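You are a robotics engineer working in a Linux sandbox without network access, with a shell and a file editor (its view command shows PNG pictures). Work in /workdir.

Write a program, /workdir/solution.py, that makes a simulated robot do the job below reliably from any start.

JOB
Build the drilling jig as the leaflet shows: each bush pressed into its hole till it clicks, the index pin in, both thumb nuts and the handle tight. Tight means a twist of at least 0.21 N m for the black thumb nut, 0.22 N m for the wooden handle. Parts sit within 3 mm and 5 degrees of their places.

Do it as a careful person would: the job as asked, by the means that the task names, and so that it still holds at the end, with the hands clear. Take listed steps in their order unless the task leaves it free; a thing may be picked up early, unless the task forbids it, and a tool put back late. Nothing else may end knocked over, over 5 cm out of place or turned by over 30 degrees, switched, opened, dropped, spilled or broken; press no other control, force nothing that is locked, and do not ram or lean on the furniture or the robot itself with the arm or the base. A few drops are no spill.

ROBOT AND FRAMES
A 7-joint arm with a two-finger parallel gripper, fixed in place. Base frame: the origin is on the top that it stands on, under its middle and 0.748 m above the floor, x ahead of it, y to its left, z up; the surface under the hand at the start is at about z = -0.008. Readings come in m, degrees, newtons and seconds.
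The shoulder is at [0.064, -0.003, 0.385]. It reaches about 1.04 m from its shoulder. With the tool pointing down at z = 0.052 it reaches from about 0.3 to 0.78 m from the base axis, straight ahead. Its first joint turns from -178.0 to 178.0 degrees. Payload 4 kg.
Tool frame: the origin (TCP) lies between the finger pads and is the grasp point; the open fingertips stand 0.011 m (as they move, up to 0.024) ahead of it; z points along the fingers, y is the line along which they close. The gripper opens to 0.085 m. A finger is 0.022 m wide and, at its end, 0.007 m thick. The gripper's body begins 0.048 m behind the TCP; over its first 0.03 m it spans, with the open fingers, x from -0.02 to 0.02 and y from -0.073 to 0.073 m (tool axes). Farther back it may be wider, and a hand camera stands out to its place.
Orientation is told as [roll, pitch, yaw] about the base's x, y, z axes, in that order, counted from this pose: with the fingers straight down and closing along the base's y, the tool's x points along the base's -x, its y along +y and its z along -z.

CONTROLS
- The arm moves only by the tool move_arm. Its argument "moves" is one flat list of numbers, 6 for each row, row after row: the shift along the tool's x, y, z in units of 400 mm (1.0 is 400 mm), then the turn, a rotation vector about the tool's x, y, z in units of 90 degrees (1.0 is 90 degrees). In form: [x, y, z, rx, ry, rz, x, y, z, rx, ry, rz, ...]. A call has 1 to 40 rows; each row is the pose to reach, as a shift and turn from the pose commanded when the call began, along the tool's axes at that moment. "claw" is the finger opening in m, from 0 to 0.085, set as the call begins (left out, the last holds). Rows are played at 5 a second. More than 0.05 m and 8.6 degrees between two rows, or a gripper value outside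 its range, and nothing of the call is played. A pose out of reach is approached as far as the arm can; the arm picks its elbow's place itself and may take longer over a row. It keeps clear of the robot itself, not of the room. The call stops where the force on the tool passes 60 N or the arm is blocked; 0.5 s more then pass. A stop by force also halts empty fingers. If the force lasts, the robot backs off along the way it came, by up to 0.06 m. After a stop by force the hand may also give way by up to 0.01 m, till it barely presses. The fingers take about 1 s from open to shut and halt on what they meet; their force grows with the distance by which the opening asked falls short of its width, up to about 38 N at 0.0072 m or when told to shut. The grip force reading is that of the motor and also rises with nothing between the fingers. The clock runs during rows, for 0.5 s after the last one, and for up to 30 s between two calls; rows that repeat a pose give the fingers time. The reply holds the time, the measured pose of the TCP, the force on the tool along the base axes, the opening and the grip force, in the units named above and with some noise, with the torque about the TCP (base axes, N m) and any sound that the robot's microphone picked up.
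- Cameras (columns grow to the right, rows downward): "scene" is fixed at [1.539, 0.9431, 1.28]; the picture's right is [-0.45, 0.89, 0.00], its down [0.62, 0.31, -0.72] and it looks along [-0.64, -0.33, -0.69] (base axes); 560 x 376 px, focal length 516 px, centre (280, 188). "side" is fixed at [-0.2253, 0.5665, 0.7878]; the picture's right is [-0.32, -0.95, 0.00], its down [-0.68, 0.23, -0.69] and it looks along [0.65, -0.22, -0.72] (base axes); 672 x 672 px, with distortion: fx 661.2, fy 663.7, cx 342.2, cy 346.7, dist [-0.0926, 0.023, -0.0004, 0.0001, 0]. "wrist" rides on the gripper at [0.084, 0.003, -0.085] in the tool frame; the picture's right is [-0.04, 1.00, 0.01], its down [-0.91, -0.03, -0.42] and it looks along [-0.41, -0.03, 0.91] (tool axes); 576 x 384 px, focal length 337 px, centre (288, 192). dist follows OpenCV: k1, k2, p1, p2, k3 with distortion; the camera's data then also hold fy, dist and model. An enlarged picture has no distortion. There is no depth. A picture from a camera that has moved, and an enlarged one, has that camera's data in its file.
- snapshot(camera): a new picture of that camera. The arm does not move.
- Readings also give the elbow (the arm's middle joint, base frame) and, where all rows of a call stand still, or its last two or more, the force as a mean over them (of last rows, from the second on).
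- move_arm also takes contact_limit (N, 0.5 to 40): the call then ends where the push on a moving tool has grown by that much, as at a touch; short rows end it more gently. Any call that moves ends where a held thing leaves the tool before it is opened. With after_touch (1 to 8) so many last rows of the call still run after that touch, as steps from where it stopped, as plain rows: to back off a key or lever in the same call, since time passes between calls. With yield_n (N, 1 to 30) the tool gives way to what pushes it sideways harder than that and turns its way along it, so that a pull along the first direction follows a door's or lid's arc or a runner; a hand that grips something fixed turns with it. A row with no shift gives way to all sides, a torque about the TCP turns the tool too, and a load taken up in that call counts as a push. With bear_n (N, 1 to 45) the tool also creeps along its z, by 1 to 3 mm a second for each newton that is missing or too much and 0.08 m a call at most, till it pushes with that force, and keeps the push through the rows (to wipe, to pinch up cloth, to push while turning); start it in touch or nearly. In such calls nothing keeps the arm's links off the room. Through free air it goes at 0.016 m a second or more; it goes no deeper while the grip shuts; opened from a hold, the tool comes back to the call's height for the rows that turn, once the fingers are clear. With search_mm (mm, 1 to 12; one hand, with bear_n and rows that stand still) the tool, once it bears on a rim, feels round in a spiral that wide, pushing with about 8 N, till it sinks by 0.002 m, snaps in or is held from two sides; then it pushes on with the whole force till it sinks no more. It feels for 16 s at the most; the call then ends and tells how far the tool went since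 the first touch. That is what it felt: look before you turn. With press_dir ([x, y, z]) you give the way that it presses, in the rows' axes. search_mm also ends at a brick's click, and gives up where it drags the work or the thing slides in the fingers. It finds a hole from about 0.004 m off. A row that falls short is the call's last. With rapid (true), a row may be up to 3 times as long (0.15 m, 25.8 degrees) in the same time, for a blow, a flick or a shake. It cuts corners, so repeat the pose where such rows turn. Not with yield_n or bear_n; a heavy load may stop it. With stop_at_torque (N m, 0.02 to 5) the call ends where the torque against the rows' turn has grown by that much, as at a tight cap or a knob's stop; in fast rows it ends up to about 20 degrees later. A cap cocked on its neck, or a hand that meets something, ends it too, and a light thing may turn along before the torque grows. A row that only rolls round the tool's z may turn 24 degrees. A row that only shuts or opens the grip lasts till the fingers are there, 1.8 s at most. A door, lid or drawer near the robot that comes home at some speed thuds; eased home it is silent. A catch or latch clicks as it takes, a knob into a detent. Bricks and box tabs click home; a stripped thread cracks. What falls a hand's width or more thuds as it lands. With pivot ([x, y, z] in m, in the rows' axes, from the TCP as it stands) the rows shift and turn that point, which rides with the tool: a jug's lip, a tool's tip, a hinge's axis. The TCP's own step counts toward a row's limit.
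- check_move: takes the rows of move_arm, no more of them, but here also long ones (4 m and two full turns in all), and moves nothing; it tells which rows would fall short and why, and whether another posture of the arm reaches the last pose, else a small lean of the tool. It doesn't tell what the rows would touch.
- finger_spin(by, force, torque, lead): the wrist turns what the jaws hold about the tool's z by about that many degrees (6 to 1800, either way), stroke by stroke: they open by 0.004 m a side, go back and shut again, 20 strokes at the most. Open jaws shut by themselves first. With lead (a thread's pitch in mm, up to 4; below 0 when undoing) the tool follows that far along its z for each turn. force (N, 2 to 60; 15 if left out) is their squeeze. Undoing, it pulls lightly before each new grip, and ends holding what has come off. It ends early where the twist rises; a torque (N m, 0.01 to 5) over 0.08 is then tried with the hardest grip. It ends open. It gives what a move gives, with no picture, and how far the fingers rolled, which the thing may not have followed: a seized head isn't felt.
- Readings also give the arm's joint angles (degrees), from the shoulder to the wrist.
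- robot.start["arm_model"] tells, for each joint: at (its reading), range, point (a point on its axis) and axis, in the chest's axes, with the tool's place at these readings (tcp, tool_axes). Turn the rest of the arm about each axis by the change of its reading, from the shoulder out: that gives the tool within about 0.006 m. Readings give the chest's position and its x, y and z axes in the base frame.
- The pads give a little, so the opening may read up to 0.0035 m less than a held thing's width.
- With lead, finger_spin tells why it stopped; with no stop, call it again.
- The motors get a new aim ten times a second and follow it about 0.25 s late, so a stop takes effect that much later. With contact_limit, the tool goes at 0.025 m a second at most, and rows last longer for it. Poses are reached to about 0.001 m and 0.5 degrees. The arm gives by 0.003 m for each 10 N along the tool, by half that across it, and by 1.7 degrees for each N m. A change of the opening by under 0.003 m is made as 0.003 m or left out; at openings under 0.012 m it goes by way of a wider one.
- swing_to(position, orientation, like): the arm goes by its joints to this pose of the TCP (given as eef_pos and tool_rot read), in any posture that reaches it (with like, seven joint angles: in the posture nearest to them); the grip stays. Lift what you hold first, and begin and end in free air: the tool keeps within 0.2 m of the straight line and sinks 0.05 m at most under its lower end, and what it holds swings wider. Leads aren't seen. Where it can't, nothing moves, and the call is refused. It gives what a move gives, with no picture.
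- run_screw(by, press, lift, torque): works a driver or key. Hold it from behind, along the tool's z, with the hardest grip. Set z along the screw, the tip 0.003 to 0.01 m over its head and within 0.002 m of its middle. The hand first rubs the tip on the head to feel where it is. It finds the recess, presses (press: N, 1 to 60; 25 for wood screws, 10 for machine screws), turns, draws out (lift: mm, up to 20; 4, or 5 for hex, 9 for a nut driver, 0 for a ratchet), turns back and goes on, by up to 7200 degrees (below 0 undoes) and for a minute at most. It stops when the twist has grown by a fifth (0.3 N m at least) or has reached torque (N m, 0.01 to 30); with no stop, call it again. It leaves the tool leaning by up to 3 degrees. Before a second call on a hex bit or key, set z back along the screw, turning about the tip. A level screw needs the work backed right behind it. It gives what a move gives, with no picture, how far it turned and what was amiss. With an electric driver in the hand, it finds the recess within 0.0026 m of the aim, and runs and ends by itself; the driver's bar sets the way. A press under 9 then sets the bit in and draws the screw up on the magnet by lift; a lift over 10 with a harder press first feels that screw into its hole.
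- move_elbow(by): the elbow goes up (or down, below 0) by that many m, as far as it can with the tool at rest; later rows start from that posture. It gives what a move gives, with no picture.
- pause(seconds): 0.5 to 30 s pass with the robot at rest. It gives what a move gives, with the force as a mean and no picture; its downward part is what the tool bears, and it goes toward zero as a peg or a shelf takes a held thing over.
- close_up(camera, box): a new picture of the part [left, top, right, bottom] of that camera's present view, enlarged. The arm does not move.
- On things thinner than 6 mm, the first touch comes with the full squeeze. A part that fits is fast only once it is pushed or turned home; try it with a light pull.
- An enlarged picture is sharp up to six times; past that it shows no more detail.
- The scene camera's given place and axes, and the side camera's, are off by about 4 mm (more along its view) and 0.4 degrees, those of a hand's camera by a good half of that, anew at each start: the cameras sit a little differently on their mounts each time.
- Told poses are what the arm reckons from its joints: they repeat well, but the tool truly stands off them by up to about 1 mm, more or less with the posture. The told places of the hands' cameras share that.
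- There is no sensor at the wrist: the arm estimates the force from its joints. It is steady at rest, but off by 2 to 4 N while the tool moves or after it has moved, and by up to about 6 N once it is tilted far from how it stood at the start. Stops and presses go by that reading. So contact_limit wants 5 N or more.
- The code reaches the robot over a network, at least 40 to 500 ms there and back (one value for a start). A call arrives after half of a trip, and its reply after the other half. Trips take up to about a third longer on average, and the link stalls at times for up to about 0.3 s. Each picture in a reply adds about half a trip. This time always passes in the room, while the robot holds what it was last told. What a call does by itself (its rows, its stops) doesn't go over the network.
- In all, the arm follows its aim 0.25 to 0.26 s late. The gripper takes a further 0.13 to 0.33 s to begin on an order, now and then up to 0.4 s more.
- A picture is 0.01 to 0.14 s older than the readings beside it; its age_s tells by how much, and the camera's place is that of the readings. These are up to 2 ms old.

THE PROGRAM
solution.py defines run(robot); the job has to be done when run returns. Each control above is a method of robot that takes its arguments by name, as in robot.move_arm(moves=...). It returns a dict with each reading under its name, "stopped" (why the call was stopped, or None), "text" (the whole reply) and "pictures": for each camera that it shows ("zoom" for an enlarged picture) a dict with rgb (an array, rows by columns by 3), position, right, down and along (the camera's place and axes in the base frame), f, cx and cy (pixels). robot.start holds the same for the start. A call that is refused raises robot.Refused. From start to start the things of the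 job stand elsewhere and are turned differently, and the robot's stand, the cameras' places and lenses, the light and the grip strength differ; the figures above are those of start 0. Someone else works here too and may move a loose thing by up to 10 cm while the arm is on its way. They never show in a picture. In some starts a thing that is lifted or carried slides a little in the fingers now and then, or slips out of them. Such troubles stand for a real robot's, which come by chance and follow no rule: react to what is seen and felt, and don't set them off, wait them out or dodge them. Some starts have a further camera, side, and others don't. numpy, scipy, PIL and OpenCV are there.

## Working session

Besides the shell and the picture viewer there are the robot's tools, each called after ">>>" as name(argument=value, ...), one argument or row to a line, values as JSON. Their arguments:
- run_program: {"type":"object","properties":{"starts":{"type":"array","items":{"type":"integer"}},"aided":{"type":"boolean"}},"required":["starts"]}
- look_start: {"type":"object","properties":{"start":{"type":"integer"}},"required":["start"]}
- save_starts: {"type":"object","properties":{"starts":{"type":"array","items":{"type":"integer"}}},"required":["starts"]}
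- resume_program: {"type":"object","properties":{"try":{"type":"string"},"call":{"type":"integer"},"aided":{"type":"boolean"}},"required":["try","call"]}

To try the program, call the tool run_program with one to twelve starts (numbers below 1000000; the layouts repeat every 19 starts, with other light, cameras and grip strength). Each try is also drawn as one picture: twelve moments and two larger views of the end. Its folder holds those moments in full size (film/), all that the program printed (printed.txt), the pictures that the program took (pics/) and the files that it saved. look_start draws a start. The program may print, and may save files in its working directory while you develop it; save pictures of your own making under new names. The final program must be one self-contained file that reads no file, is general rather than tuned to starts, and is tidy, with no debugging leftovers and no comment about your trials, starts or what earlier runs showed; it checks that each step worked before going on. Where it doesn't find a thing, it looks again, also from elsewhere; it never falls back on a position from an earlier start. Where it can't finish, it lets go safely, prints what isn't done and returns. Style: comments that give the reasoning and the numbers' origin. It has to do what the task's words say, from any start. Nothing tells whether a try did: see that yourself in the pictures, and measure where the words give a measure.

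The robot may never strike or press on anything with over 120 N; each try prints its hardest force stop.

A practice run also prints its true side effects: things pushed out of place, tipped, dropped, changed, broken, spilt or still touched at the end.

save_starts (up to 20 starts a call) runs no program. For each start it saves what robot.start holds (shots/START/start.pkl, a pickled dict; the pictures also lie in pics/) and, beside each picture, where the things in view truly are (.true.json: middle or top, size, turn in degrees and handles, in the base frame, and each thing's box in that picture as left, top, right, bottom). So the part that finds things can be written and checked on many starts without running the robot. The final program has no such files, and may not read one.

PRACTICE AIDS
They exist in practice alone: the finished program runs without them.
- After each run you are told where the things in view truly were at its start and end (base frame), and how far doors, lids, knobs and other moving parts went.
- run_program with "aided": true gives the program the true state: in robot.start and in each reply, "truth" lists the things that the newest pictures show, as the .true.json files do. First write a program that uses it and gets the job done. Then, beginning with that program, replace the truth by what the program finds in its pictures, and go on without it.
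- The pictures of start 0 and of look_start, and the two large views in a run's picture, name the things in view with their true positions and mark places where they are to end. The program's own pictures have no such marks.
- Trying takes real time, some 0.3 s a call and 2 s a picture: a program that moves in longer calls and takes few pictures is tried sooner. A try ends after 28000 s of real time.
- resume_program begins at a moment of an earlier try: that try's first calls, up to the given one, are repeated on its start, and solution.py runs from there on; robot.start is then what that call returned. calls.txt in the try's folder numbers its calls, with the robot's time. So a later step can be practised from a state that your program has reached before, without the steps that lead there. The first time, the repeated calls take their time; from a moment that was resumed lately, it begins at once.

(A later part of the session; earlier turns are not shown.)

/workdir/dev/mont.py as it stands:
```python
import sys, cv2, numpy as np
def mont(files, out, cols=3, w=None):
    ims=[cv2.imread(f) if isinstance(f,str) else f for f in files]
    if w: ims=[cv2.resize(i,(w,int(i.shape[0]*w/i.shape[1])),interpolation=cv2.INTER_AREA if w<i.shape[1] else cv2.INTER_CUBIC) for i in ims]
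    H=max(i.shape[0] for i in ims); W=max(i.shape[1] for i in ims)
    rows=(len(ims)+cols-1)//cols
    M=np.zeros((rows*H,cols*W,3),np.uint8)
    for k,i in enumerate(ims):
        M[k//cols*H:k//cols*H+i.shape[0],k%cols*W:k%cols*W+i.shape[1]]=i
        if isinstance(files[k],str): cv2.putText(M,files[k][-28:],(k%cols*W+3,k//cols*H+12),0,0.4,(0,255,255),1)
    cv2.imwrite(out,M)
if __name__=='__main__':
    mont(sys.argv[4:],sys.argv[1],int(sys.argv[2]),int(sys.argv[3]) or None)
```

```bash
cd /workdir && cat src/80_job.py src/35_grips.py
```

```text
# ---------------------------------------------------------------------------
# The job.
# ---------------------------------------------------------------------------

TRIES = 10  # for each step
PRESS = 54.0  # N; a push fit takes up to 45 N, and the arm stops by itself at 60 N
TORQUE = 0.4  # N m; nearly twice what counts as tight, since the reading is rough
SEATED = 1.5 * MM  # half of what the job allows
UPRIGHT_REACH = 0.7  # from the shoulder; the task gives 0.716 m


class Job:
    def __init__(self, robot):
        self.arm = Arm(robot)
        self.bench = Bench(self.arm)
        self.hand = Hand(self.bench)
        self.seats = []

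    def build(self):
        bench = self.bench
        self.persist(bench.calibrate)
        bench.search([LEAFLET, PLATE])
        self.persist(bench.feel_table)
        self.seats = seats_for(self.persist(bench.read_leaflet))
        bench.search([seat.kind for seat in self.seats] + [BLOCK], rounds=[0])
        for seat in self.seats:
            self.persist(self.assemble, seat)

    def persist(self, step, *arguments):
        """Does a step, and after a setback again from the state that this has left."""
        for _ in range(TRIES - 1):
            try:
                return step(*arguments)
            except Setback as setback:
                print(f"Trying again: {setback}.")
        return step(*arguments)

    def assemble(self, seat):
        """Puts a part in its seat, makes it fast, and feels that it is home."""
        if not seat.filled:
            self.fetch(seat)
            self.insert(seat)
        proud = self.feel(seat)
        if proud > 2 * SEATED + THREAD * seat.screwed:
            self.check_upright(seat)
        if seat.screwed and not seat.fast:
            self.tighten(seat, proud)
            proud = self.feel(seat)
        elif seat.kind in (GOLD, SILVER) or proud > SEATED / 2 and not seat.screwed:
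            proud = self.press(seat)
        if proud > SEATED:
            seat.fast = False
            raise Setback(f"{seat.name} stands {proud / MM:.1f} mm too high")
        self.note(seat, filled=True, done=True)

    def note(self, seat, filled, done=False):
        seat.filled, seat.done = filled, done
        self.bench.jig = jig_shape(self.seats)

    def fetch(self, seat):
        """Gets a part for the seat into the hand. One that has gone astray is sought first."""
        if self.arm.load:
            self.hand.put_down(seat)
        if seat.screwed:
            self.bring_within_reach()
        self.bench.search([s.kind for s in self.seats if s.kind is seat.kind and not s.filled], [1])
        for _ in range(4):  # a part that is upside down takes three grips
            if self.hand.take(self.bench.the(seat.kind), seat):
                return
            self.hand.put_down(seat)
        raise Setback(f"no grip suits {seat.name}")

    def aim(self, seat):
        """Measures the jig round a seat from where the hand is, and returns the seat's pose."""
        plate = self.bench.the(PLATE)
        point = apply(plate.T, np.r_[origin(seat.T)[:2], PLATE_TOP])
        self.bench.check(plate, self.arm.picture(point, 0.06 if seat.in_hole else 0.15))
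        return plate.T @ seat.T

    def insert(self, seat):
        """Lowers the held part into its hole or over its stud, and lets it go."""
        arm, bench, hand = self.arm, self.bench, self.hand
        hand.check_hold()
        for _ in range(3):  # again if the part has slid on the way
            bench.go(hand.seat_ways(seat, arm.load.T), seat.kind.grip_width + LET_GO)
            if hand.check_hold() < 3 * MM:
                break
        # The rim guides a part in from about 1 mm off, though it may stop the first push.
        # The least sure is where the part sits along the pads, so that is tried farthest.
        for nudge in 1.1 * MM * np.array([(0, 0), (1, 0), (-1, 0), (0, 1), (0, -1), (2, 0), (-2, 0)]):
            mouth = self.aim(seat)[2, 3] - seat.T[2, 3] + seat.mouth
            ends = hand.seat_ways(seat, arm.load.T)[:, -1]
            end = ends[np.argmax((axes_of(ends) * axes_of(arm.T)).sum((1, 2)))]
            end = shifted(end, nudge @ [np.cross(end[:3, 1], UP), end[:3, 1]])
            arm.settle(shifted(end, UP * (mouth - (end @ arm.load.T)[2, 3] + 3.5 * MM)))
            depth = self.lower(seat, end, mouth)
            if depth > seat.sure_depth or (arm.T - end)[2, 3] < 1 * MM:
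                hand.let_go()
                return self.note(seat, filled=True)
            touch = arm.T
            bench.rise()
            hand.check_hold()
            depth = mouth - (touch @ arm.load.T)[2, 3]
            hand.correct_hold(depth - np.clip(depth, -0.5 * MM, 1 * MM))
        raise Setback(f"{seat.name} does not go in")

    def lower(self, seat, end, mouth):
        """Pushes toward end as long as that gains depth, and returns the depth reached.

        After the first touch it pushes twice as hard, so that a chamfer can shift the arm.
        """
        arm, depth = self.arm, -np.inf
        for limit in [TOUCH] + [2 * TOUCH] * 4:
            arrived = arm.shift(UP * (end - arm.T)[2, 3], CREEP, limit)
            before, depth = depth, mouth - (arm.T @ arm.load.T)[2, 3]
            if arrived or depth < before + 0.15 * MM or depth > seat.sure_depth and seat.screwed:
                break
        return depth

    def height_felt(self, seat):
        """How far the fingertips are above the top of a part that is home."""
        top = self.bench.table + seat.T[2, 3] + seat.kind.shape.height
        return tip_height(self.arm.T, self.arm.width) - top

    def feel(self, seat):
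        """Touches the part from above, astride of a stud that stands out of it."""
        arm, top = self.arm, UP * seat.kind.shape.height
        point = apply(self.bench.the(PLATE).T @ seat.T, top)
        astride = seat.kind in (FENCE, SPACER)
        self.bench.hover(point, (45 if astride else 25) * MM, astride * 14 * MM)
        arm.shift(apply(self.aim(seat), top) - point)
        if arm.shift(-UP * (self.height_felt(seat) + 6 * MM), CREEP, TOUCH):
            self.note(seat, filled=False)
            raise Setback(f"{seat.name} is not there")
        return self.height_felt(seat)

    def check_upright(self, seat):
        """Makes sure that what was felt too high at a seat is not a part that has fallen over."""
        spot = apply(self.bench.the(PLATE).T, np.r_[origin(seat.T)[:2], seat.floor])
        self.bench.view(spot, 0.22, (20, 30, 10, -15))
        self.note(seat, filled=False)
        found = self.bench.note_part(spot)
        if found and tilt_of(found.T) > 45 * DEG:
            raise Setback(f"{seat.name} has fallen over")
        self.bench.forget(found)
        self.note(seat, filled=True)
        self.feel(seat)

    def press(self, seat):
        """Pushes on in steps of about 6 N (the arm gives 1 mm for 2 N) until the part clicks."""
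        arm, needs_click = self.arm, seat.kind in (GOLD, SILVER)
        arm.sounds = ""
        for _ in range(25):
            left = (PRESS if seat.in_hole else 20) - arm.force[2]
            if left < 2 or "snap" in arm.sounds or not arm.shift(-UP * min(3, left / 3) * MM, CREEP):
                break
        arm.call("pause", seconds=0.5)
        seat.fast |= "snap" in arm.sounds
        arm.shift(UP * (arm.force[2] / 2 + 4) * MM, 0.04)
        arm.shift(-UP * 15 * MM, CREEP, TOUCH)
        if needs_click and not seat.fast:
            raise Setback(f"{seat.name} did not click")
        return self.height_felt(seat)

    def tighten(self, seat, proud):
        """Spins a nut or the handle down with the tool upright, centred anew every two turns."""
        arm, kind = self.arm, seat.kind
        centre = apply(self.bench.the(PLATE).T @ seat.T, UP * kind.grip_at)
        tools, _ = pinches(centre, kind.grip_depth, kind.grip_width, circle(12), [0])
        tool = tools[self.bench.go(descents(tools, 45 * MM, 0), kind.grip_width + 12 * MM)]
        tool = shifted(tool, apply(self.aim(seat), UP * kind.grip_at) - centre)
        for _ in range(7):
            arm.move(pose(origin(tool) + UP * max(proud, 0), axes_of(arm.T)), 0.025, TOUCH)
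            reply = arm.call("finger_spin", by=720, force=15, torque=TORQUE, lead=PITCH / MM)
            proud -= reply["fingers rolled"] / 360 * PITCH
            if "torque asked" in arm.stopped:
                seat.fast = True
                return
        raise Setback(f"{seat.name} does not get tight")

    def bring_within_reach(self):
        """Draws the jig nearer by its fence, no more than it takes to stand over every stud."""
        arm, bench, plate = self.arm, self.bench, self.bench.the(PLATE)

        def farthest_stud(T):
            return norm((apply(T, np.pad(STUDS, ((0, 0), (0, 1))) * MM) - SHOULDER)[:, :2]).max()

        if farthest_stud(plate.T) < UPRIGHT_REACH + 8 * MM:
            return
        bench.inspect(plate)
        room, body = Room(bench.table, bench.solids(plate)), load_balls(PLATE, pose())[:, :3]

        def cost(x):  # in shares of the 5 cm and 30 degrees that count as out of place
            there = apply(slid(plate.T, x, origin(plate.T)), body)
            return max(norm(x[:3]) / 0.05, abs(x[3]) / (30 * DEG)) + (room.solid_gap(there, 0) < 5 * MM)

        steps = np.arange(-0.09, 0.091, 0.006)
        moves = [x for x in grid(steps, steps, [0], np.linspace(-24, 24, 9) * DEG)
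                 if -6 * MM < farthest_stud(slid(plate.T, x, origin(plate.T))) - UPRIGHT_REACH < 0]
        if not moves:
            raise Setback("the jig is too far off")
        move, pivot = min(moves, key=cost), origin(plate.T)
        fence = next(seat for seat in self.seats if seat.kind is FENCE)
        centre = apply(plate.T @ fence.T, (0.03, 0, FENCE.grip_at))  # beside the middle stud
        tools, leans = pinches(centre, FENCE.grip_depth, FENCE.grip_width,
                               bearing(plate.T[:, 0]) + circle(2), range(-40, 41, 5))
        ways = descents(tools, 45 * MM, 0)
        tool = tools[bench.go(ways, FENCE.grip_width + 12 * MM, 2 * leans)]
        arm.move(shifted(tool, apply(self.aim(fence), (0.03, 0, FENCE.grip_at)) - centre), 0.02, TOUCH)
        arm.set_opening(0)
        gripped = inverse(arm.T) @ plate.T
        arm.move(slid(arm.T, move, pivot), 0.012, 30)  # the jig slides at 5 to 10 N
        plate.T = pose(np.r_[origin(arm.T @ gripped)[:2], plate.T[2, 3]],
                       turn(UP, bearing((arm.T @ gripped)[:, 0])))
        self.hand.let_go()
        if farthest_stud(bench.inspect(plate).T) > UPRIGHT_REACH + 8 * MM:
            raise Setback("the jig is still too far off")

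    def finish(self):
        """Lets go safely, takes the hand clear and tells what is not done."""
        for _ in range(3):
            with suppress(Setback):
                if self.arm.load:
                    self.hand.put_down()
        with suppress(Setback):
            self.bench.rise()
            self.arm.shift(UP * 0.05)
        left = [seat.name for seat in self.seats if not seat.done]
        if left or not self.seats:
            print(f"Not done: {', '.join(left) or 'all of the jig'}.")
        else:
            print("The jig is built.")


def run(robot):
    job = Job(robot)
    try:
        job.build()
    except (Setback, Missing) as reason:
        print(f"Giving up: {reason}.")
    job.finish()
THREAD, PITCH = 7.5 * MM, 1.25 * MM  # a nut that is just put on has six turns of M8 to go


@dataclass(eq=False)
class Seat:
    """The place of a part in the jig. Poses and heights are in the plate's frame."""
    kind: Kind
    name: str
    T: np.ndarray
    filled: bool = False  # a part has been put there
    fast: bool = False  # it has clicked, or taken the torque
    done: bool = False  # and it was felt at its height

    def __post_init__(self):
        self.in_hole, self.screwed = self.kind in (GOLD, SILVER, PIN), self.kind in (NUT, HANDLE)
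        self.mouth = PLATE_TOP if self.in_hole else STUD_TOP  # where the part begins to go in
        self.sure_depth = (3 if self.kind is NUT else 7) * MM  # a nut meets the thread at 4.5 mm
        self.floor = np.clip(self.T[2, 3], PLATE_TOP, PLATE_TOP + FENCE.shape.height)  # beside it


def seats_for(hole_kinds):
    """All seats in the order of the leaflet's steps, with the heights of their undersides."""
    def seat(kind, where, at, height):
        return Seat(kind, f"the {kind.name} {where}", pose(np.r_[at, height] * MM))

    outer = {"on the left stud": STUDS[0], "on the right stud": STUDS[2]}
    return [*(seat(kind, f"in hole {k + 1}", at, height)
              for kind, height in ((GOLD, 8), (SILVER, 8), (PIN, 6))
              for k, at in enumerate(HOLES) if hole_kinds[k] is kind),
            seat(FENCE, "on the studs", STUDS[1], 24),
            *(seat(SPACER, where, at, 42) for where, at in outer.items()),
            *(seat(NUT, where, at, 50) for where, at in outer.items()),
            seat(HANDLE, "on the middle stud", STUDS[1], 42)]


def jig_shape(seats):
    """The plate with its studs and the parts put on it. Those on studs have play."""
    members = [(PLATE.shape, pose())] + [(STUD, pose(np.r_[at, 24] * MM)) for at in STUDS]
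    covers = []
    for seat in seats:
        if seat.in_hole and seat.done:
            members.append((seat.kind.shape, seat.T))
        elif seat.filled:
            covers += placed(seat.kind.shape.solids, seat.T)
    return Assembly(members, covers)


# ---------------------------------------------------------------------------
# Grips. A hold is the pose of a part in the tool's frame.
# ---------------------------------------------------------------------------

TIP_GAP = 1.5 * MM  # kept under the fingertips: the tool stands up to 1 mm off its reading


def pinches(centre, depth, width, headings, leans):
    """Tool poses that pinch level across centre, and their leans.

    The tool leans about the line of the pinch, by each of leans (degrees) toward each of
    the headings. The pads' lowest corners are depth below the centre, and the centre is in
    the middle of what the pads cover at its height.
    """
    towards, lean = (a.ravel() for a in np.meshgrid(headings, np.multiply(leans, DEG)))
    R = turn(UP, towards) @ turn(EY, -lean) @ TOOL_DOWN
    ahead, lean = heading(towards) * np.copysign(1, lean)[:, None], np.abs(lean) + 1e-6
    back = depth * np.tan(lean)
    front = np.minimum((depth + 0.1 * MM) / np.tan(lean), 2 * PAD_HALF_WIDTH / np.cos(lean) - back)
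    tip = (centre + ahead * (PAD_HALF_WIDTH * np.cos(lean) - (front - back) / 2)[:, None]
           + UP * (PAD_HALF_WIDTH * np.sin(lean) - depth)[:, None])
    return pose(tip - R[..., 2] * fingertip(width), R), lean


def holds_of(kind, T, across, aside):
    """The holds in which a part at rest can be taken across its y (by its band) or its z."""
    band, width = (kind.grip_at, kind.grip_width) if across == 1 else kind.shape.height / np.r_[2, 1]
    centre = apply(T, UP * band) + np.cross(T[:3, across], UP) * aside
    depth = min(kind.grip_depth, centre[2] - underside(kind, T) - TIP_GAP)
    headings = bearing(T[:3, across]) + np.array([-90, 90]) * DEG
    return inverse(pinches(centre, depth, width, headings, range(-60, 61, 5))[0]) @ T, width


def lean_of(T):
    return np.pi - tilt_of(T)


def kept_above(tools, opening, floor):
    """The tool poses, raised as far as it takes to keep the fingers off a floor."""
    return shifted(tools, UP * (floor + TIP_GAP - tip_height(tools, opening)).clip(0)[..., None])


def descents(tools, *heights):
    """Ways that lead straight down through these heights above the tool poses."""
    return np.stack([shifted(tools, UP * np.expand_dims(height, -1)) for height in heights], -3)
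```

```bash
cd /workdir && cat src/40_vision.py
```

```text
# ---------------------------------------------------------------------------
# Seeing. Things are found and measured by their edges, which hold in any light; colour
# only tells apart the kinds of one shape.
# ---------------------------------------------------------------------------

DIRECTIONS = 12  # edges are sorted into so many directions


def sample(image, uv):
    """The image at pixel positions uv, interpolated."""
    flat = uv.reshape(len(uv), -1, 2).astype(np.float32)
    values = cv2.remap(image, flat, None, cv2.INTER_LINEAR, borderMode=cv2.BORDER_REPLICATE)
    return values.reshape(uv.shape[:-1] + image.shape[2:])


class Picture:
    """A picture without distortion. T is the camera's pose (right, down, along)."""

    def __init__(self, rgb, T, f, centre):
        self.rgb, self.T, self.f, self.centre = rgb.astype(np.float32), T, f, np.array(centre)
        self.size = np.array(rgb.shape[1::-1])
        self.covered = np.zeros(rgb.shape[:2], np.uint8)  # where the hand is in the way
        self._maps, self._windows = None, {}
        fine = self.rgb - cv2.GaussianBlur(self.rgb, (0, 0), 1.5)
        self.grain = max(0.5, float(np.median(norm(fine))))

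    @property
    def eye(self):
        return origin(self.T)

    def depth(self, points):
        return np.maximum((points - self.eye) @ z_axis(self.T), 1e-3)

    def pixel_size(self, point):
        return self.depth(point) / self.f

    def project(self, points):
        across = (points - self.eye) @ self.T[:3, :2]
        return self.centre + self.f * across / self.depth(points)[..., None]

    def on_level(self, uv, z):
        ray = (uv - self.centre) / self.f @ self.T[:3, :2].T + z_axis(self.T)
        return self.eye + ray * ((z - self.eye[2]) / np.minimum(ray[..., 2], -1e-3))[..., None]

    def pixels(self, uv):
        """Row and column indices for uv, and which of them are in plain view."""
        whole = np.rint(uv).astype(int)
        inside = whole.clip(2, self.size - 3)
        index = inside[..., 1], inside[..., 0]
        return index, (inside == whole).all(-1) & (self.covered[index] == 0)

    def shows(self, points):
        return self.pixels(self.project(points))[1]

    def cover_hand(self, T, opening):
        for side in (-1, 1):
            self.fill(self.covered, apply(T, finger_corners(opening) * [1, side, 1]))
        balls = hand_balls(opening)
        for centre, radius in zip(ball_centres(T, balls), balls[:, 3]):
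            if 10 * MM < radius < self.depth(centre) - 10 * MM:
                rim = heading(circle(12)) @ turn_onto(UP, unit(self.eye - centre)).T
                self.fill(self.covered, centre + rim * radius * 1.1)

    def fill(self, mask, points):
        """Marks in mask what the hull of the points covers."""
        a, b = np.triu_indices(len(points))
        points = np.linspace(points[a], points[b], 8).reshape(-1, 3)
        points = points[self.depth(points) > 0.02]
        if len(points):
            hull = cv2.convexHull(np.rint(self.project(points)).astype(np.int32))
            cv2.fillConvexPoly(mask, hull, 1)

    def reduced(self, point, pixel_size):
        """This picture with pixels of about that size at the point."""
        k = max(1, int(round(pixel_size / self.pixel_size(point))))
        w, h = self.size // k

        def shrink(image):
            return cv2.resize(image[:h * k, :w * k], (w, h), interpolation=cv2.INTER_AREA)

        small = Picture(shrink(self.rgb), self.T, self.f / k, (self.centre + 0.5) / k - 0.5)
        small.covered = shrink(self.covered)
        return small

    def from_above(self, level, pixel_size):
        """This picture as if taken straight down, with pixels of that size on the level."""
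        height = self.eye[2] - level
        corners = self.on_level(self.size * [(0, 0), (0, 1), (1, 0), (1, 1)], level) - self.eye
        low, high = np.sort(corners.clip(-1.4 * height, 1.4 * height), 0)[[0, -1]]
        x, y = np.meshgrid(np.arange(low[0], high[0], pixel_size),
                           np.arange(high[1], low[1], -pixel_size))
        ground = self.eye + np.stack([x, y, np.full_like(x, -height)], -1)
        source = self.reduced(self.on_level(self.size / 2, level), pixel_size * 0.7)
        top = Picture(sample(source.rgb, source.project(ground)), pose(self.eye, turn(EX, np.pi)),
                      height / pixel_size, np.array([-low[0], high[1]]) / pixel_size)
        top.covered, top.grain = np.uint8(~self.shows(ground)), source.grain
        return top

    def normals(self, points, tangents):
        along = unit(self.project(points + tangents * 0.1 * MM) - self.project(points))
        return along[..., ::-1] * [1, -1]

    def edge_maps(self):
        """For each direction a map that is near 1 on and beside the edges that run so.

        An edge is a slope that is much steeper than the slope round it, which leaves out
        soft shadows and the gleam on round metal.
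        """
        if self._maps is None:
            patch = grid(range(-5, 6), range(-5, 6), [0]).reshape(11, 11, 3)
            slopes = []
            for angle in circle(DIRECTIONS) / 2:
                across, along = patch @ heading(angle), patch @ heading(angle + np.pi / 2)
                fine, wide = (across * np.exp(-(across / width) ** 2 / 2 - along ** 2 / 8)
                              for width in (0.8, 2.2))
                fine, wide = (cv2.filter2D(self.rgb, -1, k / (k * across).sum()) for k in (fine, wide))
                slopes.append(np.minimum(norm(fine), 2 * norm(fine - wide)))
            steepest = cv2.dilate(np.max(slopes, 0), np.ones((3, 3), np.uint8)) + 1e-3
            self._maps = np.stack([np.minimum(1, 3.5 * cv2.GaussianBlur(
                self.clarity(slope) * (slope / steepest) ** 8, (0, 0), 1.5)) for slope in slopes])
        return self._maps

    def clarity(self, slope):
        """How far a slope stands out from the grain, from 0 to 1."""
        return slope ** 3 / (slope ** 3 + (0.6 + 0.55 * self.grain) ** 3)

    def directions(self, points, tangents):
        angles = bearing(self.normals(points, tangents))
        return np.rint(angles / np.pi * DIRECTIONS).astype(int) % DIRECTIONS

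    def best_offset(self, points, tangents, offsets):
        """Of these offsets in space, the one that lays the most of these edges on seen ones."""
        index, seen = self.pixels(self.project(points + offsets[:, None]))
        gain = (self.edge_maps()[(self.directions(points, tangents), *index)] - 0.3) * seen
        return gain.sum(1).max(), offsets[gain.sum(1).argmax()]

    def best_shift(self, points, tangents, span):
        """Likewise for every other shift in the picture within span pixels, which is quicker."""
        if span not in self._windows:
            gain = (self.edge_maps() - 0.3) * (self.covered == 0)
            self._windows[span] = np.lib.stride_tricks.sliding_window_view(
                np.pad(gain, ((0,), (span,), (span,))), (2 * span + 1,) * 2, (1, 2))[..., ::2, ::2]
        index = self.directions(points, tangents), *self.pixels(self.project(points))[0]
        evidence = np.tensordot(self.lengths(points, tangents), self._windows[span][index], 1)
        _, most, _, at = cv2.minMaxLoc(evidence)
        return most, 2 * np.array(at) - span

    def lengths(self, points, tangents):
        """How much of each piece of edge is left after foreshortening."""
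        return norm(np.cross(tangents, unit(points - self.eye))).astype(np.float32)

    def nearest_edges(self, points, tangents, reach):
        """The edge next to each point, sought across it: its place, normal and weight."""
        uv, normals = self.project(points), self.normals(points, tangents)
        reach = max(2.0, reach / self.pixel_size(points.mean(0)))
        steps = np.arange(-np.ceil(reach) - 6, np.ceil(reach) + 6.1, 0.5)
        strips = (uv[:, None, None] + normals[:, None, None] * steps[:, None, None]
                  + (normals[:, ::-1] * [1, -1])[:, None, None] * np.arange(-2.5, 3)[:, None])
        profiles = sample(self.rgb, strips).mean(2)
        fine, wide = (2 * ndimage.gaussian_filter1d(profiles, width, 1, order=1, mode="nearest")
                      for width in (1.6, 4.4))
        slope = np.minimum(1.3 * norm(fine), 2 * norm(fine - wide))
        crest = (slope >= np.roll(slope, 1, 1)) & (slope > np.roll(slope, -1, 1))
        clarity = self.clarity(slope)
        merit = (crest * clarity * slope ** 0.5 * np.exp(-(steps / reach) ** 2)
                 * (np.abs(steps) <= reach))
        rows, best = np.arange(len(uv)), merit.argmax(1).clip(1, len(steps) - 2)
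        a, b, c = (slope[rows, best + k] for k in (-1, 0, 1))
        offset = steps[best] + 0.25 * ((c - a) / np.maximum(2 * b - a - c, 1e-6)).clip(-1, 1)
        weight = clarity[rows, best] * (merit[rows, best] > 0)
        return uv + normals * offset[:, None], normals, weight


def seen_edges(picture, shape, T, screens):
    """The shape's edges, in its own frame, that the picture should show with it at T."""
    points, tangents = shape.edges(apply(inverse(T), picture.eye))
    there = apply(T, points)
    shows = picture.shows(there) & ~behind(screens, there, picture.eye)
    return points[shows], tangents[shows]


def share_in_view(picture, shape, T, screens):
    facing = shape.edges(apply(inverse(T), picture.eye))[0]
    return len(seen_edges(picture, shape, T, screens)[0]) / max(len(facing), 30)


def fit(picture, shape, place, spreads, reaches, screens=()):
    """Finds the numbers x for which the shape, at the pose place(x), lies on its edges.

    spreads are the expected sizes of x. Each round seeks the edges within the next of
    reaches. Returns x and the share of the edges in view that were found where they belong.
    """
    spreads = np.array(spreads)
    x = np.zeros(len(spreads))
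    for reach in reaches:
        points, tangents = seen_edges(picture, shape, place(x), screens)
        if len(points) < 8:
            return x, 0.0
        there, along = moved_edges(place(x), points, tangents)
        uv, normals, clarity = picture.nearest_edges(there, along, reach)
        slack = max(0.5, reach / 4 / picture.pixel_size(there.mean(0)))

        def misses(x):
            return ((picture.project(apply(place(x), points)) - uv) * normals).sum(1) / slack

        for _ in range(5):  # Gauss-Newton steps that give little weight to stray edges
            miss = misses(x)
            slopes = np.stack([misses(x + step) - miss for step in np.diag(spreads) / 100], 1) * 100
            weighted = slopes.T * clarity / (1 + miss ** 2) / 4
            x = x - spreads * np.linalg.solve(weighted @ slopes + np.eye(len(x)),
                                              weighted @ miss + x / spreads)
    return x, float(np.mean(clarity * (np.abs(misses(x)) < 2)))


def slid(T, x, about):
    """T shifted by x[:3] and turned by x[3] about the vertical through a point."""
    return pose(about + x[:3], turn(UP, x[3])) @ pose(-about) @ T


def refine(picture, shape, T, reach, screens=(), rise=0.3 * MM):
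    """The pose near T at which a thing at rest fits the picture, and how well it fits."""
    def place(x):
        return slid(T, x, apply(T, UP * shape.height / 2))

    x, share = fit(picture, shape, place, [reach, reach, rise, reach / shape.radius],
                   np.geomspace(reach, 0.8 * MM, 4), screens)
    return place(x), share


def refine_aslant(picture, shape, T):
    """Likewise for a bar that has fallen on other things, where T only has its line right.

    It is then nearer to the eye than T, one end more than the other, and may have rolled.
    """
    body = shape.solids[0].T
    sight, guesses = unit(picture.eye - origin(T @ body)), []
    for pitch, roll in grid(range(-16, 17, 4), (-24, -12, 0, 12, 24)) * DEG:
        R = turn(unit(np.cross(sight, T[:3, 0])), pitch) @ axes_of(T) @ turn(EX, roll)
        turned = pose(origin(T @ body), R) @ inverse(body)
        offsets = grid(range(-39, 40, 3), range(0, 81, 8)) * MM @ [R[:, 0], sight]
        edges = moved_edges(turned, *shape.edges(apply(inverse(turned), picture.eye)))
        evidence, offset = picture.best_offset(*edges, offsets)
        guesses.append((evidence, shifted(turned, offset)))
    start = best_of(guesses)
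    x, share = fit(picture, shape, lambda x: start @ small_pose(x), [5 * MM] * 3 + [4 * DEG] * 3,
                   np.geomspace(4, 0.8, 5) * MM)
    return start @ small_pose(x), share


def track(picture, shape, T, span, screens, rise):
    """As refine, for a thing that may be as far as span from T."""
    centre, steps = apply(T, UP * shape.height / 2), np.linspace(-span, span, 17)
    coarse = picture.reduced(centre, span / 12)
    edges, guesses = seen_edges(picture, shape, T, screens), []
    for angle in np.linspace(-1, 1, 7) * min(span / shape.radius, 10 * DEG):
        turned = slid(T, np.r_[0, 0, 0, angle], centre)
        evidence, offset = coarse.best_offset(*moved_edges(turned, *edges), grid(steps, steps, [0]))
        guesses.append((evidence, shifted(turned, offset)))
    # The gleam on bright metal can outdo its outline at first sight, so T itself is tried too.
    return max(refine(picture, shape, best_of(guesses), max(span / 4, 1.6 * MM), screens, rise),
               refine(picture, shape, T, 1.2 * MM, screens, rise), key=lambda result: result[1])


def track_in_hand(picture, tool, kind, T):
    """Likewise for a held part at T in the tool's frame. It can slide and swivel on the pads.

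    One picture tells these apart only weakly, so the larger a change is, the more edges it
    has to gain to be believed.
    """
    pivot, steps = tool @ pose(apply(T, UP * kind.grip_at)), np.arange(-7.5, 7.6, 0.5) * MM
    coarse = picture.reduced(origin(pivot), 0.3 * MM)

    def guess(swivel):
        turned = pivot @ pose(axes=turn(EY, swivel)) @ inverse(pivot) @ tool @ T
        edges = moved_edges(turned, *seen_edges(picture, kind.shape, turned, ()))
        evidence, slide = coarse.best_offset(*edges, grid(steps, [0], steps) @ axes_of(tool).T)
        return evidence, shifted(turned, slide)

    def fitted(start, swivel, margin):
        def place(x):
            return pivot @ small_pose(x) @ inverse(pivot) @ start

        spreads = np.r_[np.array([1, 0.3, 1]) * MM, np.array([0.1, swivel, 0.1]) * DEG]
        x, share = fit(picture, kind.shape, place, spreads, np.geomspace(1.3, 0.5, 4) * MM)
        margin += 0.6 * norm(z_axis(place(x) - tool @ T))
        return share - margin, (inverse(tool) @ place(x), share)

    guesses = [guess(s * DEG) for s in np.linspace(-1, 1, 21) * (10 if kind is FENCE else 30)]
    unturned, little_turned = guesses[10][1], best_of(guesses[8:13])
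    return best_of([fitted(tool @ T, 0.2, 0), fitted(unturned, 0.2, 0.05),
                    fitted(little_turned, 2, 0.09), fitted(best_of(guesses), 2, 0.09)])


def camera_error(picture, tool):
    """How the hand camera truly sits against its told pose, from where it sees the fingers.

    The task gives that error as a good half of 4 mm (more along the view) and 0.4 degrees.
    """
    fingers, across = open_fingers(), np.arange(-6, 6.1, 0.6) * MM
    offsets = grid(across, across, across[::2] * 1.7) @ axes_of(picture.T).T
    offset = picture.best_offset(*moved_edges(tool, fingers.points, fingers.tangents), offsets)[1]
    rough = inverse(picture.T) @ shifted(picture.T, -offset)

    def place(x):
        return picture.T @ inverse(picture.T @ rough @ small_pose(x)) @ tool

    x, share = fit(picture, fingers, place, [2 * MM] * 3 + [0.15 * DEG] * 3, [0.8 * MM] * 3)
    return rough @ small_pose(x), share


def colours_of(picture, kind, T):
    """The colour names that suit the thing at T. Ratios of channels outlast the lighting."""
    if isinstance(kind.shape, Turned):
        centre = apply(T, UP * kind.grip_at)
        across = turn_onto(UP, unit(picture.eye - centre))
        points = centre + heading(circle(24)) @ across.T * kind.grip_width * 0.3
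    else:
        points = apply(T, np.linspace(-EX, EX, 40) * kind.shape.radius + UP * kind.shape.height / 2)
    points = points[picture.shows(points)]
    if not len(points):
        return {""}
    r, g, b = sample(picture.rgb, picture.project(points)).T + 1
    white = np.percentile(picture.rgb[::4, ::4, 1], 90)
    g_r, b_g, b_r, light = np.median([g / r, b / g, b / r, g / white], 1)
    tests = {"red": g_r < 0.58, "gold": g_r > 0.6 and b_g < 0.66 and b_r < 0.65,
             "wood": 0.6 < g_r < 1 and 0.45 < b_g < 0.88 and b_r < 0.8,
             "grey": b_r > 0.75 and light > 0.4, "black": b_r > 0.75 and light < 0.65}
    return {name for name, holds in tests.items() if holds} | {""}


def straight_edges(picture):
    """The longest straight edges in the picture, as pairs of pixel positions."""
    detector = cv2.createLineSegmentDetector(quant=1.0)
    found = [detector.detect(picture.rgb[..., k].astype(np.uint8))[0] for k in (0, 2)]
    ends = np.concatenate([np.zeros((0, 2, 2))]
                          + [f.reshape(-1, 2, 2) for f in found if f is not None])
    ends = ends[picture.pixels(ends.mean(1))[1]]
    return ends[np.argsort(-norm(ends[:, 0] - ends[:, 1]))[:70]]


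def find_flat(picture, kind, shape, level, screens):
    """Seeks a flat thing: each straight edge is tried as one of its long sides.

    Returns its pose, the share of its edges that show, and the share that is in view.
    """
    guesses, lines = [], straight_edges(picture)
    for (rest, start, end), ends in itertools.product(kind.shape.sides, [*lines, *lines[:, ::-1]]):
        a, b = picture.on_level(ends, level + start[2])
        length, seen_length = norm(end - start), norm(b - a)
        if not 0.25 * length < seen_length < length + 20 * MM or norm(a - SHOULDER) > 1.3:
            continue
        T = pose((a + b) / 2, turn(UP, bearing(b - a))) @ pose(-(start + end) / 2) @ rest
        points, tangents = moved_edges(T, *kind.shape.edges(apply(inverse(T), picture.eye)))
        play = abs(length - seen_length) / 2 + 4 * MM
        slides = np.arange(-play, play, 4 * MM)[:, None] * unit(b - a)
        evidence, slide = picture.best_offset(points[::2], tangents[::2], slides)
        guesses.append((evidence, shifted(T, slide)))
    results = [(None, 0.0, 0.0)]
    for evidence, T in sorted(guesses, key=lambda guess: -guess[0])[:6]:
        if evidence > 5 and kind.colour in colours_of(picture, kind, T):
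            T, share = refine(picture, shape, T, 6 * MM, screens, rise=4 * MM)
            if kind is FENCE and share < 0.85:
                T, share = refine_aslant(picture, shape, T)
            results.append((T, share, share_in_view(picture, shape, T, screens)))
    return max(results, key=lambda result: (result[1] - 0.4) * result[2])


def find_spots(picture, level, known):
    """Places where something small stands out from its ground, and how much, plainest first.

    A wide median filter keeps long edges and soft shadows but wipes out small things.
    """
    pixel = 1.4 * MM
    top = picture.from_above(level + 9 * MM, pixel)
    ground = cv2.medianBlur(top.rgb.astype(np.uint8), int(0.04 / pixel) * 2 + 1)
    taken = cv2.dilate(top.covered, np.ones((11, 11), np.uint8))
    for solid in known:
        top.fill(taken, Solid(solid.T, np.array(solid.half) + 3 * MM).corners())
    contrast = np.minimum(norm(cv2.GaussianBlur(top.rgb, (0, 0), 0.8) - ground), 60)
    edges = top.edge_maps().max(0)
    salience = np.sqrt(cv2.GaussianBlur(contrast * (1 - taken), (0, 0), 6 * MM / pixel)
                       * cv2.GaussianBlur(edges * (1 - taken), (0, 0), 9 * MM / pixel))
    peaks = (salience == ndimage.maximum_filter(salience, int(0.03 / pixel))) & (salience > 1)
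    rows, columns = np.nonzero(peaks & (taken == 0))
    spots = top.on_level(np.stack([columns, rows], -1), level + 9 * MM) - UP * 9 * MM
    return sorted(zip(spots, salience[rows, columns]), key=lambda spot: -spot[1])


def identify(picture, spot, kinds, screens):
    """Which turned part rests near spot, and how: (kind, pose, share of its edges found)."""
    picture = picture.reduced(spot, 0.27 * MM)

    def guess(kind, tilt, yaw):
        T = at_rest(kind, tilt, yaw, spot)
        edges = moved_edges(T, *kind.shape.edges(apply(inverse(T), picture.eye)))
        span = 8 * MM + max(kind.shape.radius, kind.shape.height / 3)
        evidence, shift = picture.best_shift(*edges, int(span / picture.pixel_size(spot)))
        centre = middle(kind, T)
        moved = picture.on_level(picture.project(centre) + shift, centre[2])
        return evidence, kind, shifted(T, moved - centre)

    guesses = []
    for kind in kinds:
        for tilt, _ in kind.rests:
            yaws = circle(1 if np.sin(tilt) < 0.5 else 72 if kind is HANDLE else 40)
            ring = [guess(kind, tilt, yaw) for yaw in yaws]
            evidence = np.array([g[0] for g in ring])
            peaks = evidence == ndimage.maximum_filter1d(evidence, 3, mode="wrap")
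            guesses += itertools.compress(ring, peaks)
    guesses.sort(key=lambda g: -g[0])
    suiting = (g for g in guesses[:70] if g[1].colour in colours_of(picture, *g[1:]))
    results = [(0.0, (None, None, 0.0))]
    for _, kind, T in itertools.islice(suiting, 8):
        T, share = refine(picture, kind.shape, T, 1.6 * MM, screens)
        edges = moved_edges(T, *seen_edges(picture, kind.shape, T, screens))
        if (share_in_view(picture, kind.shape, T, screens) > 0.6
                and kind.colour in colours_of(picture, kind, T)):
            results.append(((share - 0.4) * picture.lengths(*edges).sum(), (kind, T, share)))
    return best_of(results)
```

```bash
cd /workdir && cat dev/ev_fence.py dev/t_fence.py dev/ev_plan.py dev/lib.py; ls runs | tail -30
```

```text
import os; os.environ['OMP_NUM_THREADS']=os.environ['OPENBLAS_NUM_THREADS']='1'
import sys; sys.path.insert(0,'/workdir/dev')
from lib import *
from multiprocessing import Pool
cv2.setNumThreads(1)
def one(a):
    run,i,d=a; p=lpic(d); b=bench_of([t for t in d['things'] if t[0]!='fence'],d['table']); t=time.time()
    T,s,v=find_flat(p,FENCE,FENCE.shape,d['table'],b.screens()); t=time.time()-t
    tr=[x for x in d['truth'] or [] if 'fence' in x['name']]
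    c=np.array(tr[0]['centre']) if tr else None
    seen=c is not None and p.shows(c[None])[0] and c[2]>-.05
    e=norm(middle(FENCE,T)-c)*1e3 if T is not None and c is not None else 999
    if seen or (s>.7 and v>.5): return f"{run[4:]} {i} {'SEEN' if seen else '    '} s{s:.2f} v{v:.2f} err{e:.0f} "+(f"t{tilt_of(T)/DEG:.0f} n{len(seen_edges(p,FENCE.shape,T,b.screens())[0])} room{int(b.has_room(FENCE,T))}" if T is not None else '')+(f" true t{tr[0]['tilt']}" if seen else '')+f' {t:.1f}s'
if __name__=='__main__':
    J=[(r,i,d) for r in sys.argv[1:] for i,d in enumerate(load(r)['pics']) if d['who'] in('search','inspect')]
    print(len(J))
    for r in Pool(2).imap(one,J):
        if r: print(r)

def fence_test(robot):
    job=Job(robot); b=job.bench; arm=job.arm; hand=job.hand
    job.persist(b.calibrate); b.search([LEAFLET,PLATE]); job.persist(b.feel_table)
    job.seats=seats_for(job.persist(b.read_leaflet)); b.search([s.kind for s in job.seats]+[BLOCK],rounds=[0])
    seat=job.seats[8]
    try:
        for name,X in (('across edge',pose((.02,-.1,.06),turn(UP,1.3))),('on studs',pose((.03,.02,.085),turn(UP,.25))),('on plate',pose((.0,-.02,.075),turn(UP,.1))),('side',None)):
            job.persist(job.fetch,seat); hand.check_hold()
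            if X is None:
                P=[pose(START[0]*[1,1,0]+UP*(b.table+.022),turn(UP,START[1]+f)@turn(EX,s*1.25)) for s in(-1,1) for f in(0,np.pi)]
                P=[shifted(p,UP*h) for h in (0,.01,.02,.03,.05) for p in P]
            else: P=[b.the(PLATE).T@X@pose(axes=turn(UP,f)) for f in (0,np.pi)]
            try:
                b.go((np.array(P)@inverse(arm.load.T))[:,None],.06,np.arange(len(P))*2.); arm.load=None; arm.set_opening(.06); b.free_height+=.05; print('dropped',name)
            except Setback as e: print('skip',name,e)
        job.persist(job.assemble,seat)
    except (Setback,Missing) as e: print('gave up',e)
    print('done',seat.done)
START=[]
_tk=Hand.take
def _take(self,thing,seat=None):
    if not START: START[:]=[origin(thing.T).copy(),bearing(thing.T[:,0])]
    return _tk(self,thing,seat)
Hand.take=_take
run=guarded(fence_test)
"""offline: plan every pick of every layout from the true poses"""
import os; os.environ['OMP_NUM_THREADS']=os.environ['OPENBLAS_NUM_THREADS']='1'
import sys; sys.path.insert(0,'/workdir/dev')
from lib import *
from multiprocessing import Pool
def one(s):
    th,table=layout(s); b=bench_of(th,table); h=Hand(b); seats=seats_for([PIN,GOLD,GOLD]+[SILVER]*4+[GOLD]); out=[]; t=time.time()
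    if not b.all(LEAFLET): b.things.append(Thing(LEAFLET,pose((-3,0,0))))
    for seat in seats:
        if not b.all(seat.kind): out.append('?'); continue
        thing=b.all(seat.kind)[0]; g=h.plan(thing,seat); b.forget(thing)
        sk=np.arccos(np.clip((g.way[-1]@g.hold)[:3,2]@thing.T[:3,2],-1,1))/DEG
        out.append(f"{seat.kind.name[:2]}{g.cost:.0f}/{lean_of(g.way[-1])/DEG:.0f}"+(f'/o{(g.opening-g.width)*1e3:.0f}' if g.opening-g.width<.02 else '')+(f'/s{sk:.0f}' if sk>3 else '')+('/E' if g.width!=seat.kind.grip_width else '')+(f'@{norm((origin(thing.T)-SHOULDER)[:2]):.2f}' if g.cost>30 else ''))
        seat.filled=seat.done=True; b.jig=jig_shape(seats)
    return f'{s} [{time.time()-t:.0f}s] '+' '.join(out)
if __name__=='__main__':
    for r in Pool(2).imap(one,[int(a) for a in sys.argv[1:]] or range(19)): print(r,flush=True)
import glob,sys,pickle,time,json
sys.path.insert(0,'/workdir/dev')
open('/tmp/sol.py','w').write(''.join(open(f).read() for f in sorted(glob.glob('/workdir/src/*.py'))))
sys.path.insert(0,'/tmp')
import sol
from sol import *
from mont import mont
np.set_printoptions(suppress=True,linewidth=200,precision=3)
def pic(d): return Picture(d['rgb'],pose(d['position'],Rotation.from_matrix(np.c_[d['right'],d['down'],d['along']]).as_matrix()),d['f'],(d['cx']-.5,d['cy']-.5))
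def draw(p,items,im=None,text=None,k=1):
    if im is None:
        im=p.rgb[...,::-1].astype(np.uint8).copy(); cv2.drawContours(im,cv2.findContours(p.covered,cv2.RETR_LIST,cv2.CHAIN_APPROX_NONE)[0],-1,(255,80,0),1)
        if k!=1: im=cv2.resize(im,None,fx=k,fy=k,interpolation=cv2.INTER_AREA if k<1 else cv2.INTER_CUBIC)
    for shape,T in items:
        if T is None: continue
        for u in (p.project(apply(T,seen_edges(p,shape,T,())[0]))+.5)*k-.5: cv2.circle(im,tuple(int(x) for x in np.rint(u*16)),12,(0,255,0),-1,cv2.LINE_AA,4)
    if text: cv2.putText(im,text,(3,14),0,.45,(255,0,0),1,cv2.LINE_AA)
    return im
import os
from truth import truth
NAMES={'jig':PLATE,'red':PIN,'bee':FENCE,'alu':SPACER,'gol':GOLD,'sil':SILVER,'bla':NUT,'woo':HANDLE,'dri':BLOCK,'lea':LEAFLET}
KIND={k.name:k for k in NAMES.values()}
def layout(s):
    """true things of a start's layout, and the table height"""
    s%=19; T={}
    for d in os.listdir('/workdir/shots'):
        if int(d)%19==s:
            for t in truth(int(d)): T[(t['name'],tuple(np.round(t['centre'][:2],2)) if t['name'][:3] not in('dri','lea','jig','bee') else 0)]=t
    table=[t for t in T.values() if t['name'][:3]=='jig'][0]['foot_top_z'][0]; out=[]
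    for t in T.values():
        k=NAMES[t['name'][:3]]; spot=np.r_[t['centre'][:2],table]; yaw=t['yaw']*DEG
        if k is LEAFLET: P=pose(spot,turn(UP,yaw))@pose((0,-.0965,0))
        elif k is BLOCK and t['tilt']==90: P=pose(spot,turn(UP,yaw+np.pi/2))@BLOCK.shape.sides[2][0]
        elif k in FLAT_KINDS: P=pose(spot,turn(UP,yaw))
        else: P=at_rest(k,t['tilt']*DEG,yaw+np.pi,spot)
        if not any(o.kind is k and norm(origin(o.T)-origin(P))<.01 for o in out): out.append(Thing(k,P))
    return out,table
def load(run): return pickle.load(open(f'/workdir/runs/{run}/log.pkl','rb'))
def lpic(d):
    p=Picture(cv2.imdecode(d['jpg'],1),d['T'],d['f'],d['centre']); p.cover_hand(d['tool'],d['width']); return p
class FakeArm:
    T=np.eye(4); load=None; q=np.array([0,30,0,90,0,60,0])*DEG; width=.085
    balls=Arm.balls
def bench_of(things,table):
    b=Bench(FakeArm()); b.things=[t if isinstance(t,Thing) else Thing(KIND[t[0]],t[1]) for t in things]; b.table=table; return b
011_start1006
011_start11
011_start12
011_start2
011_start3
011_start4
011_start6
012_start0
012_start1
012_start13
013_start0
013_start1
013_start13
013_start14
013_start4
014_start1
014_start11
014_start12
014_start14
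014_start2
014_start3
014_start4
014_start5
014_start6
014_start7
015_start4
016_start1
016_start16
016_start8
016_start9
```

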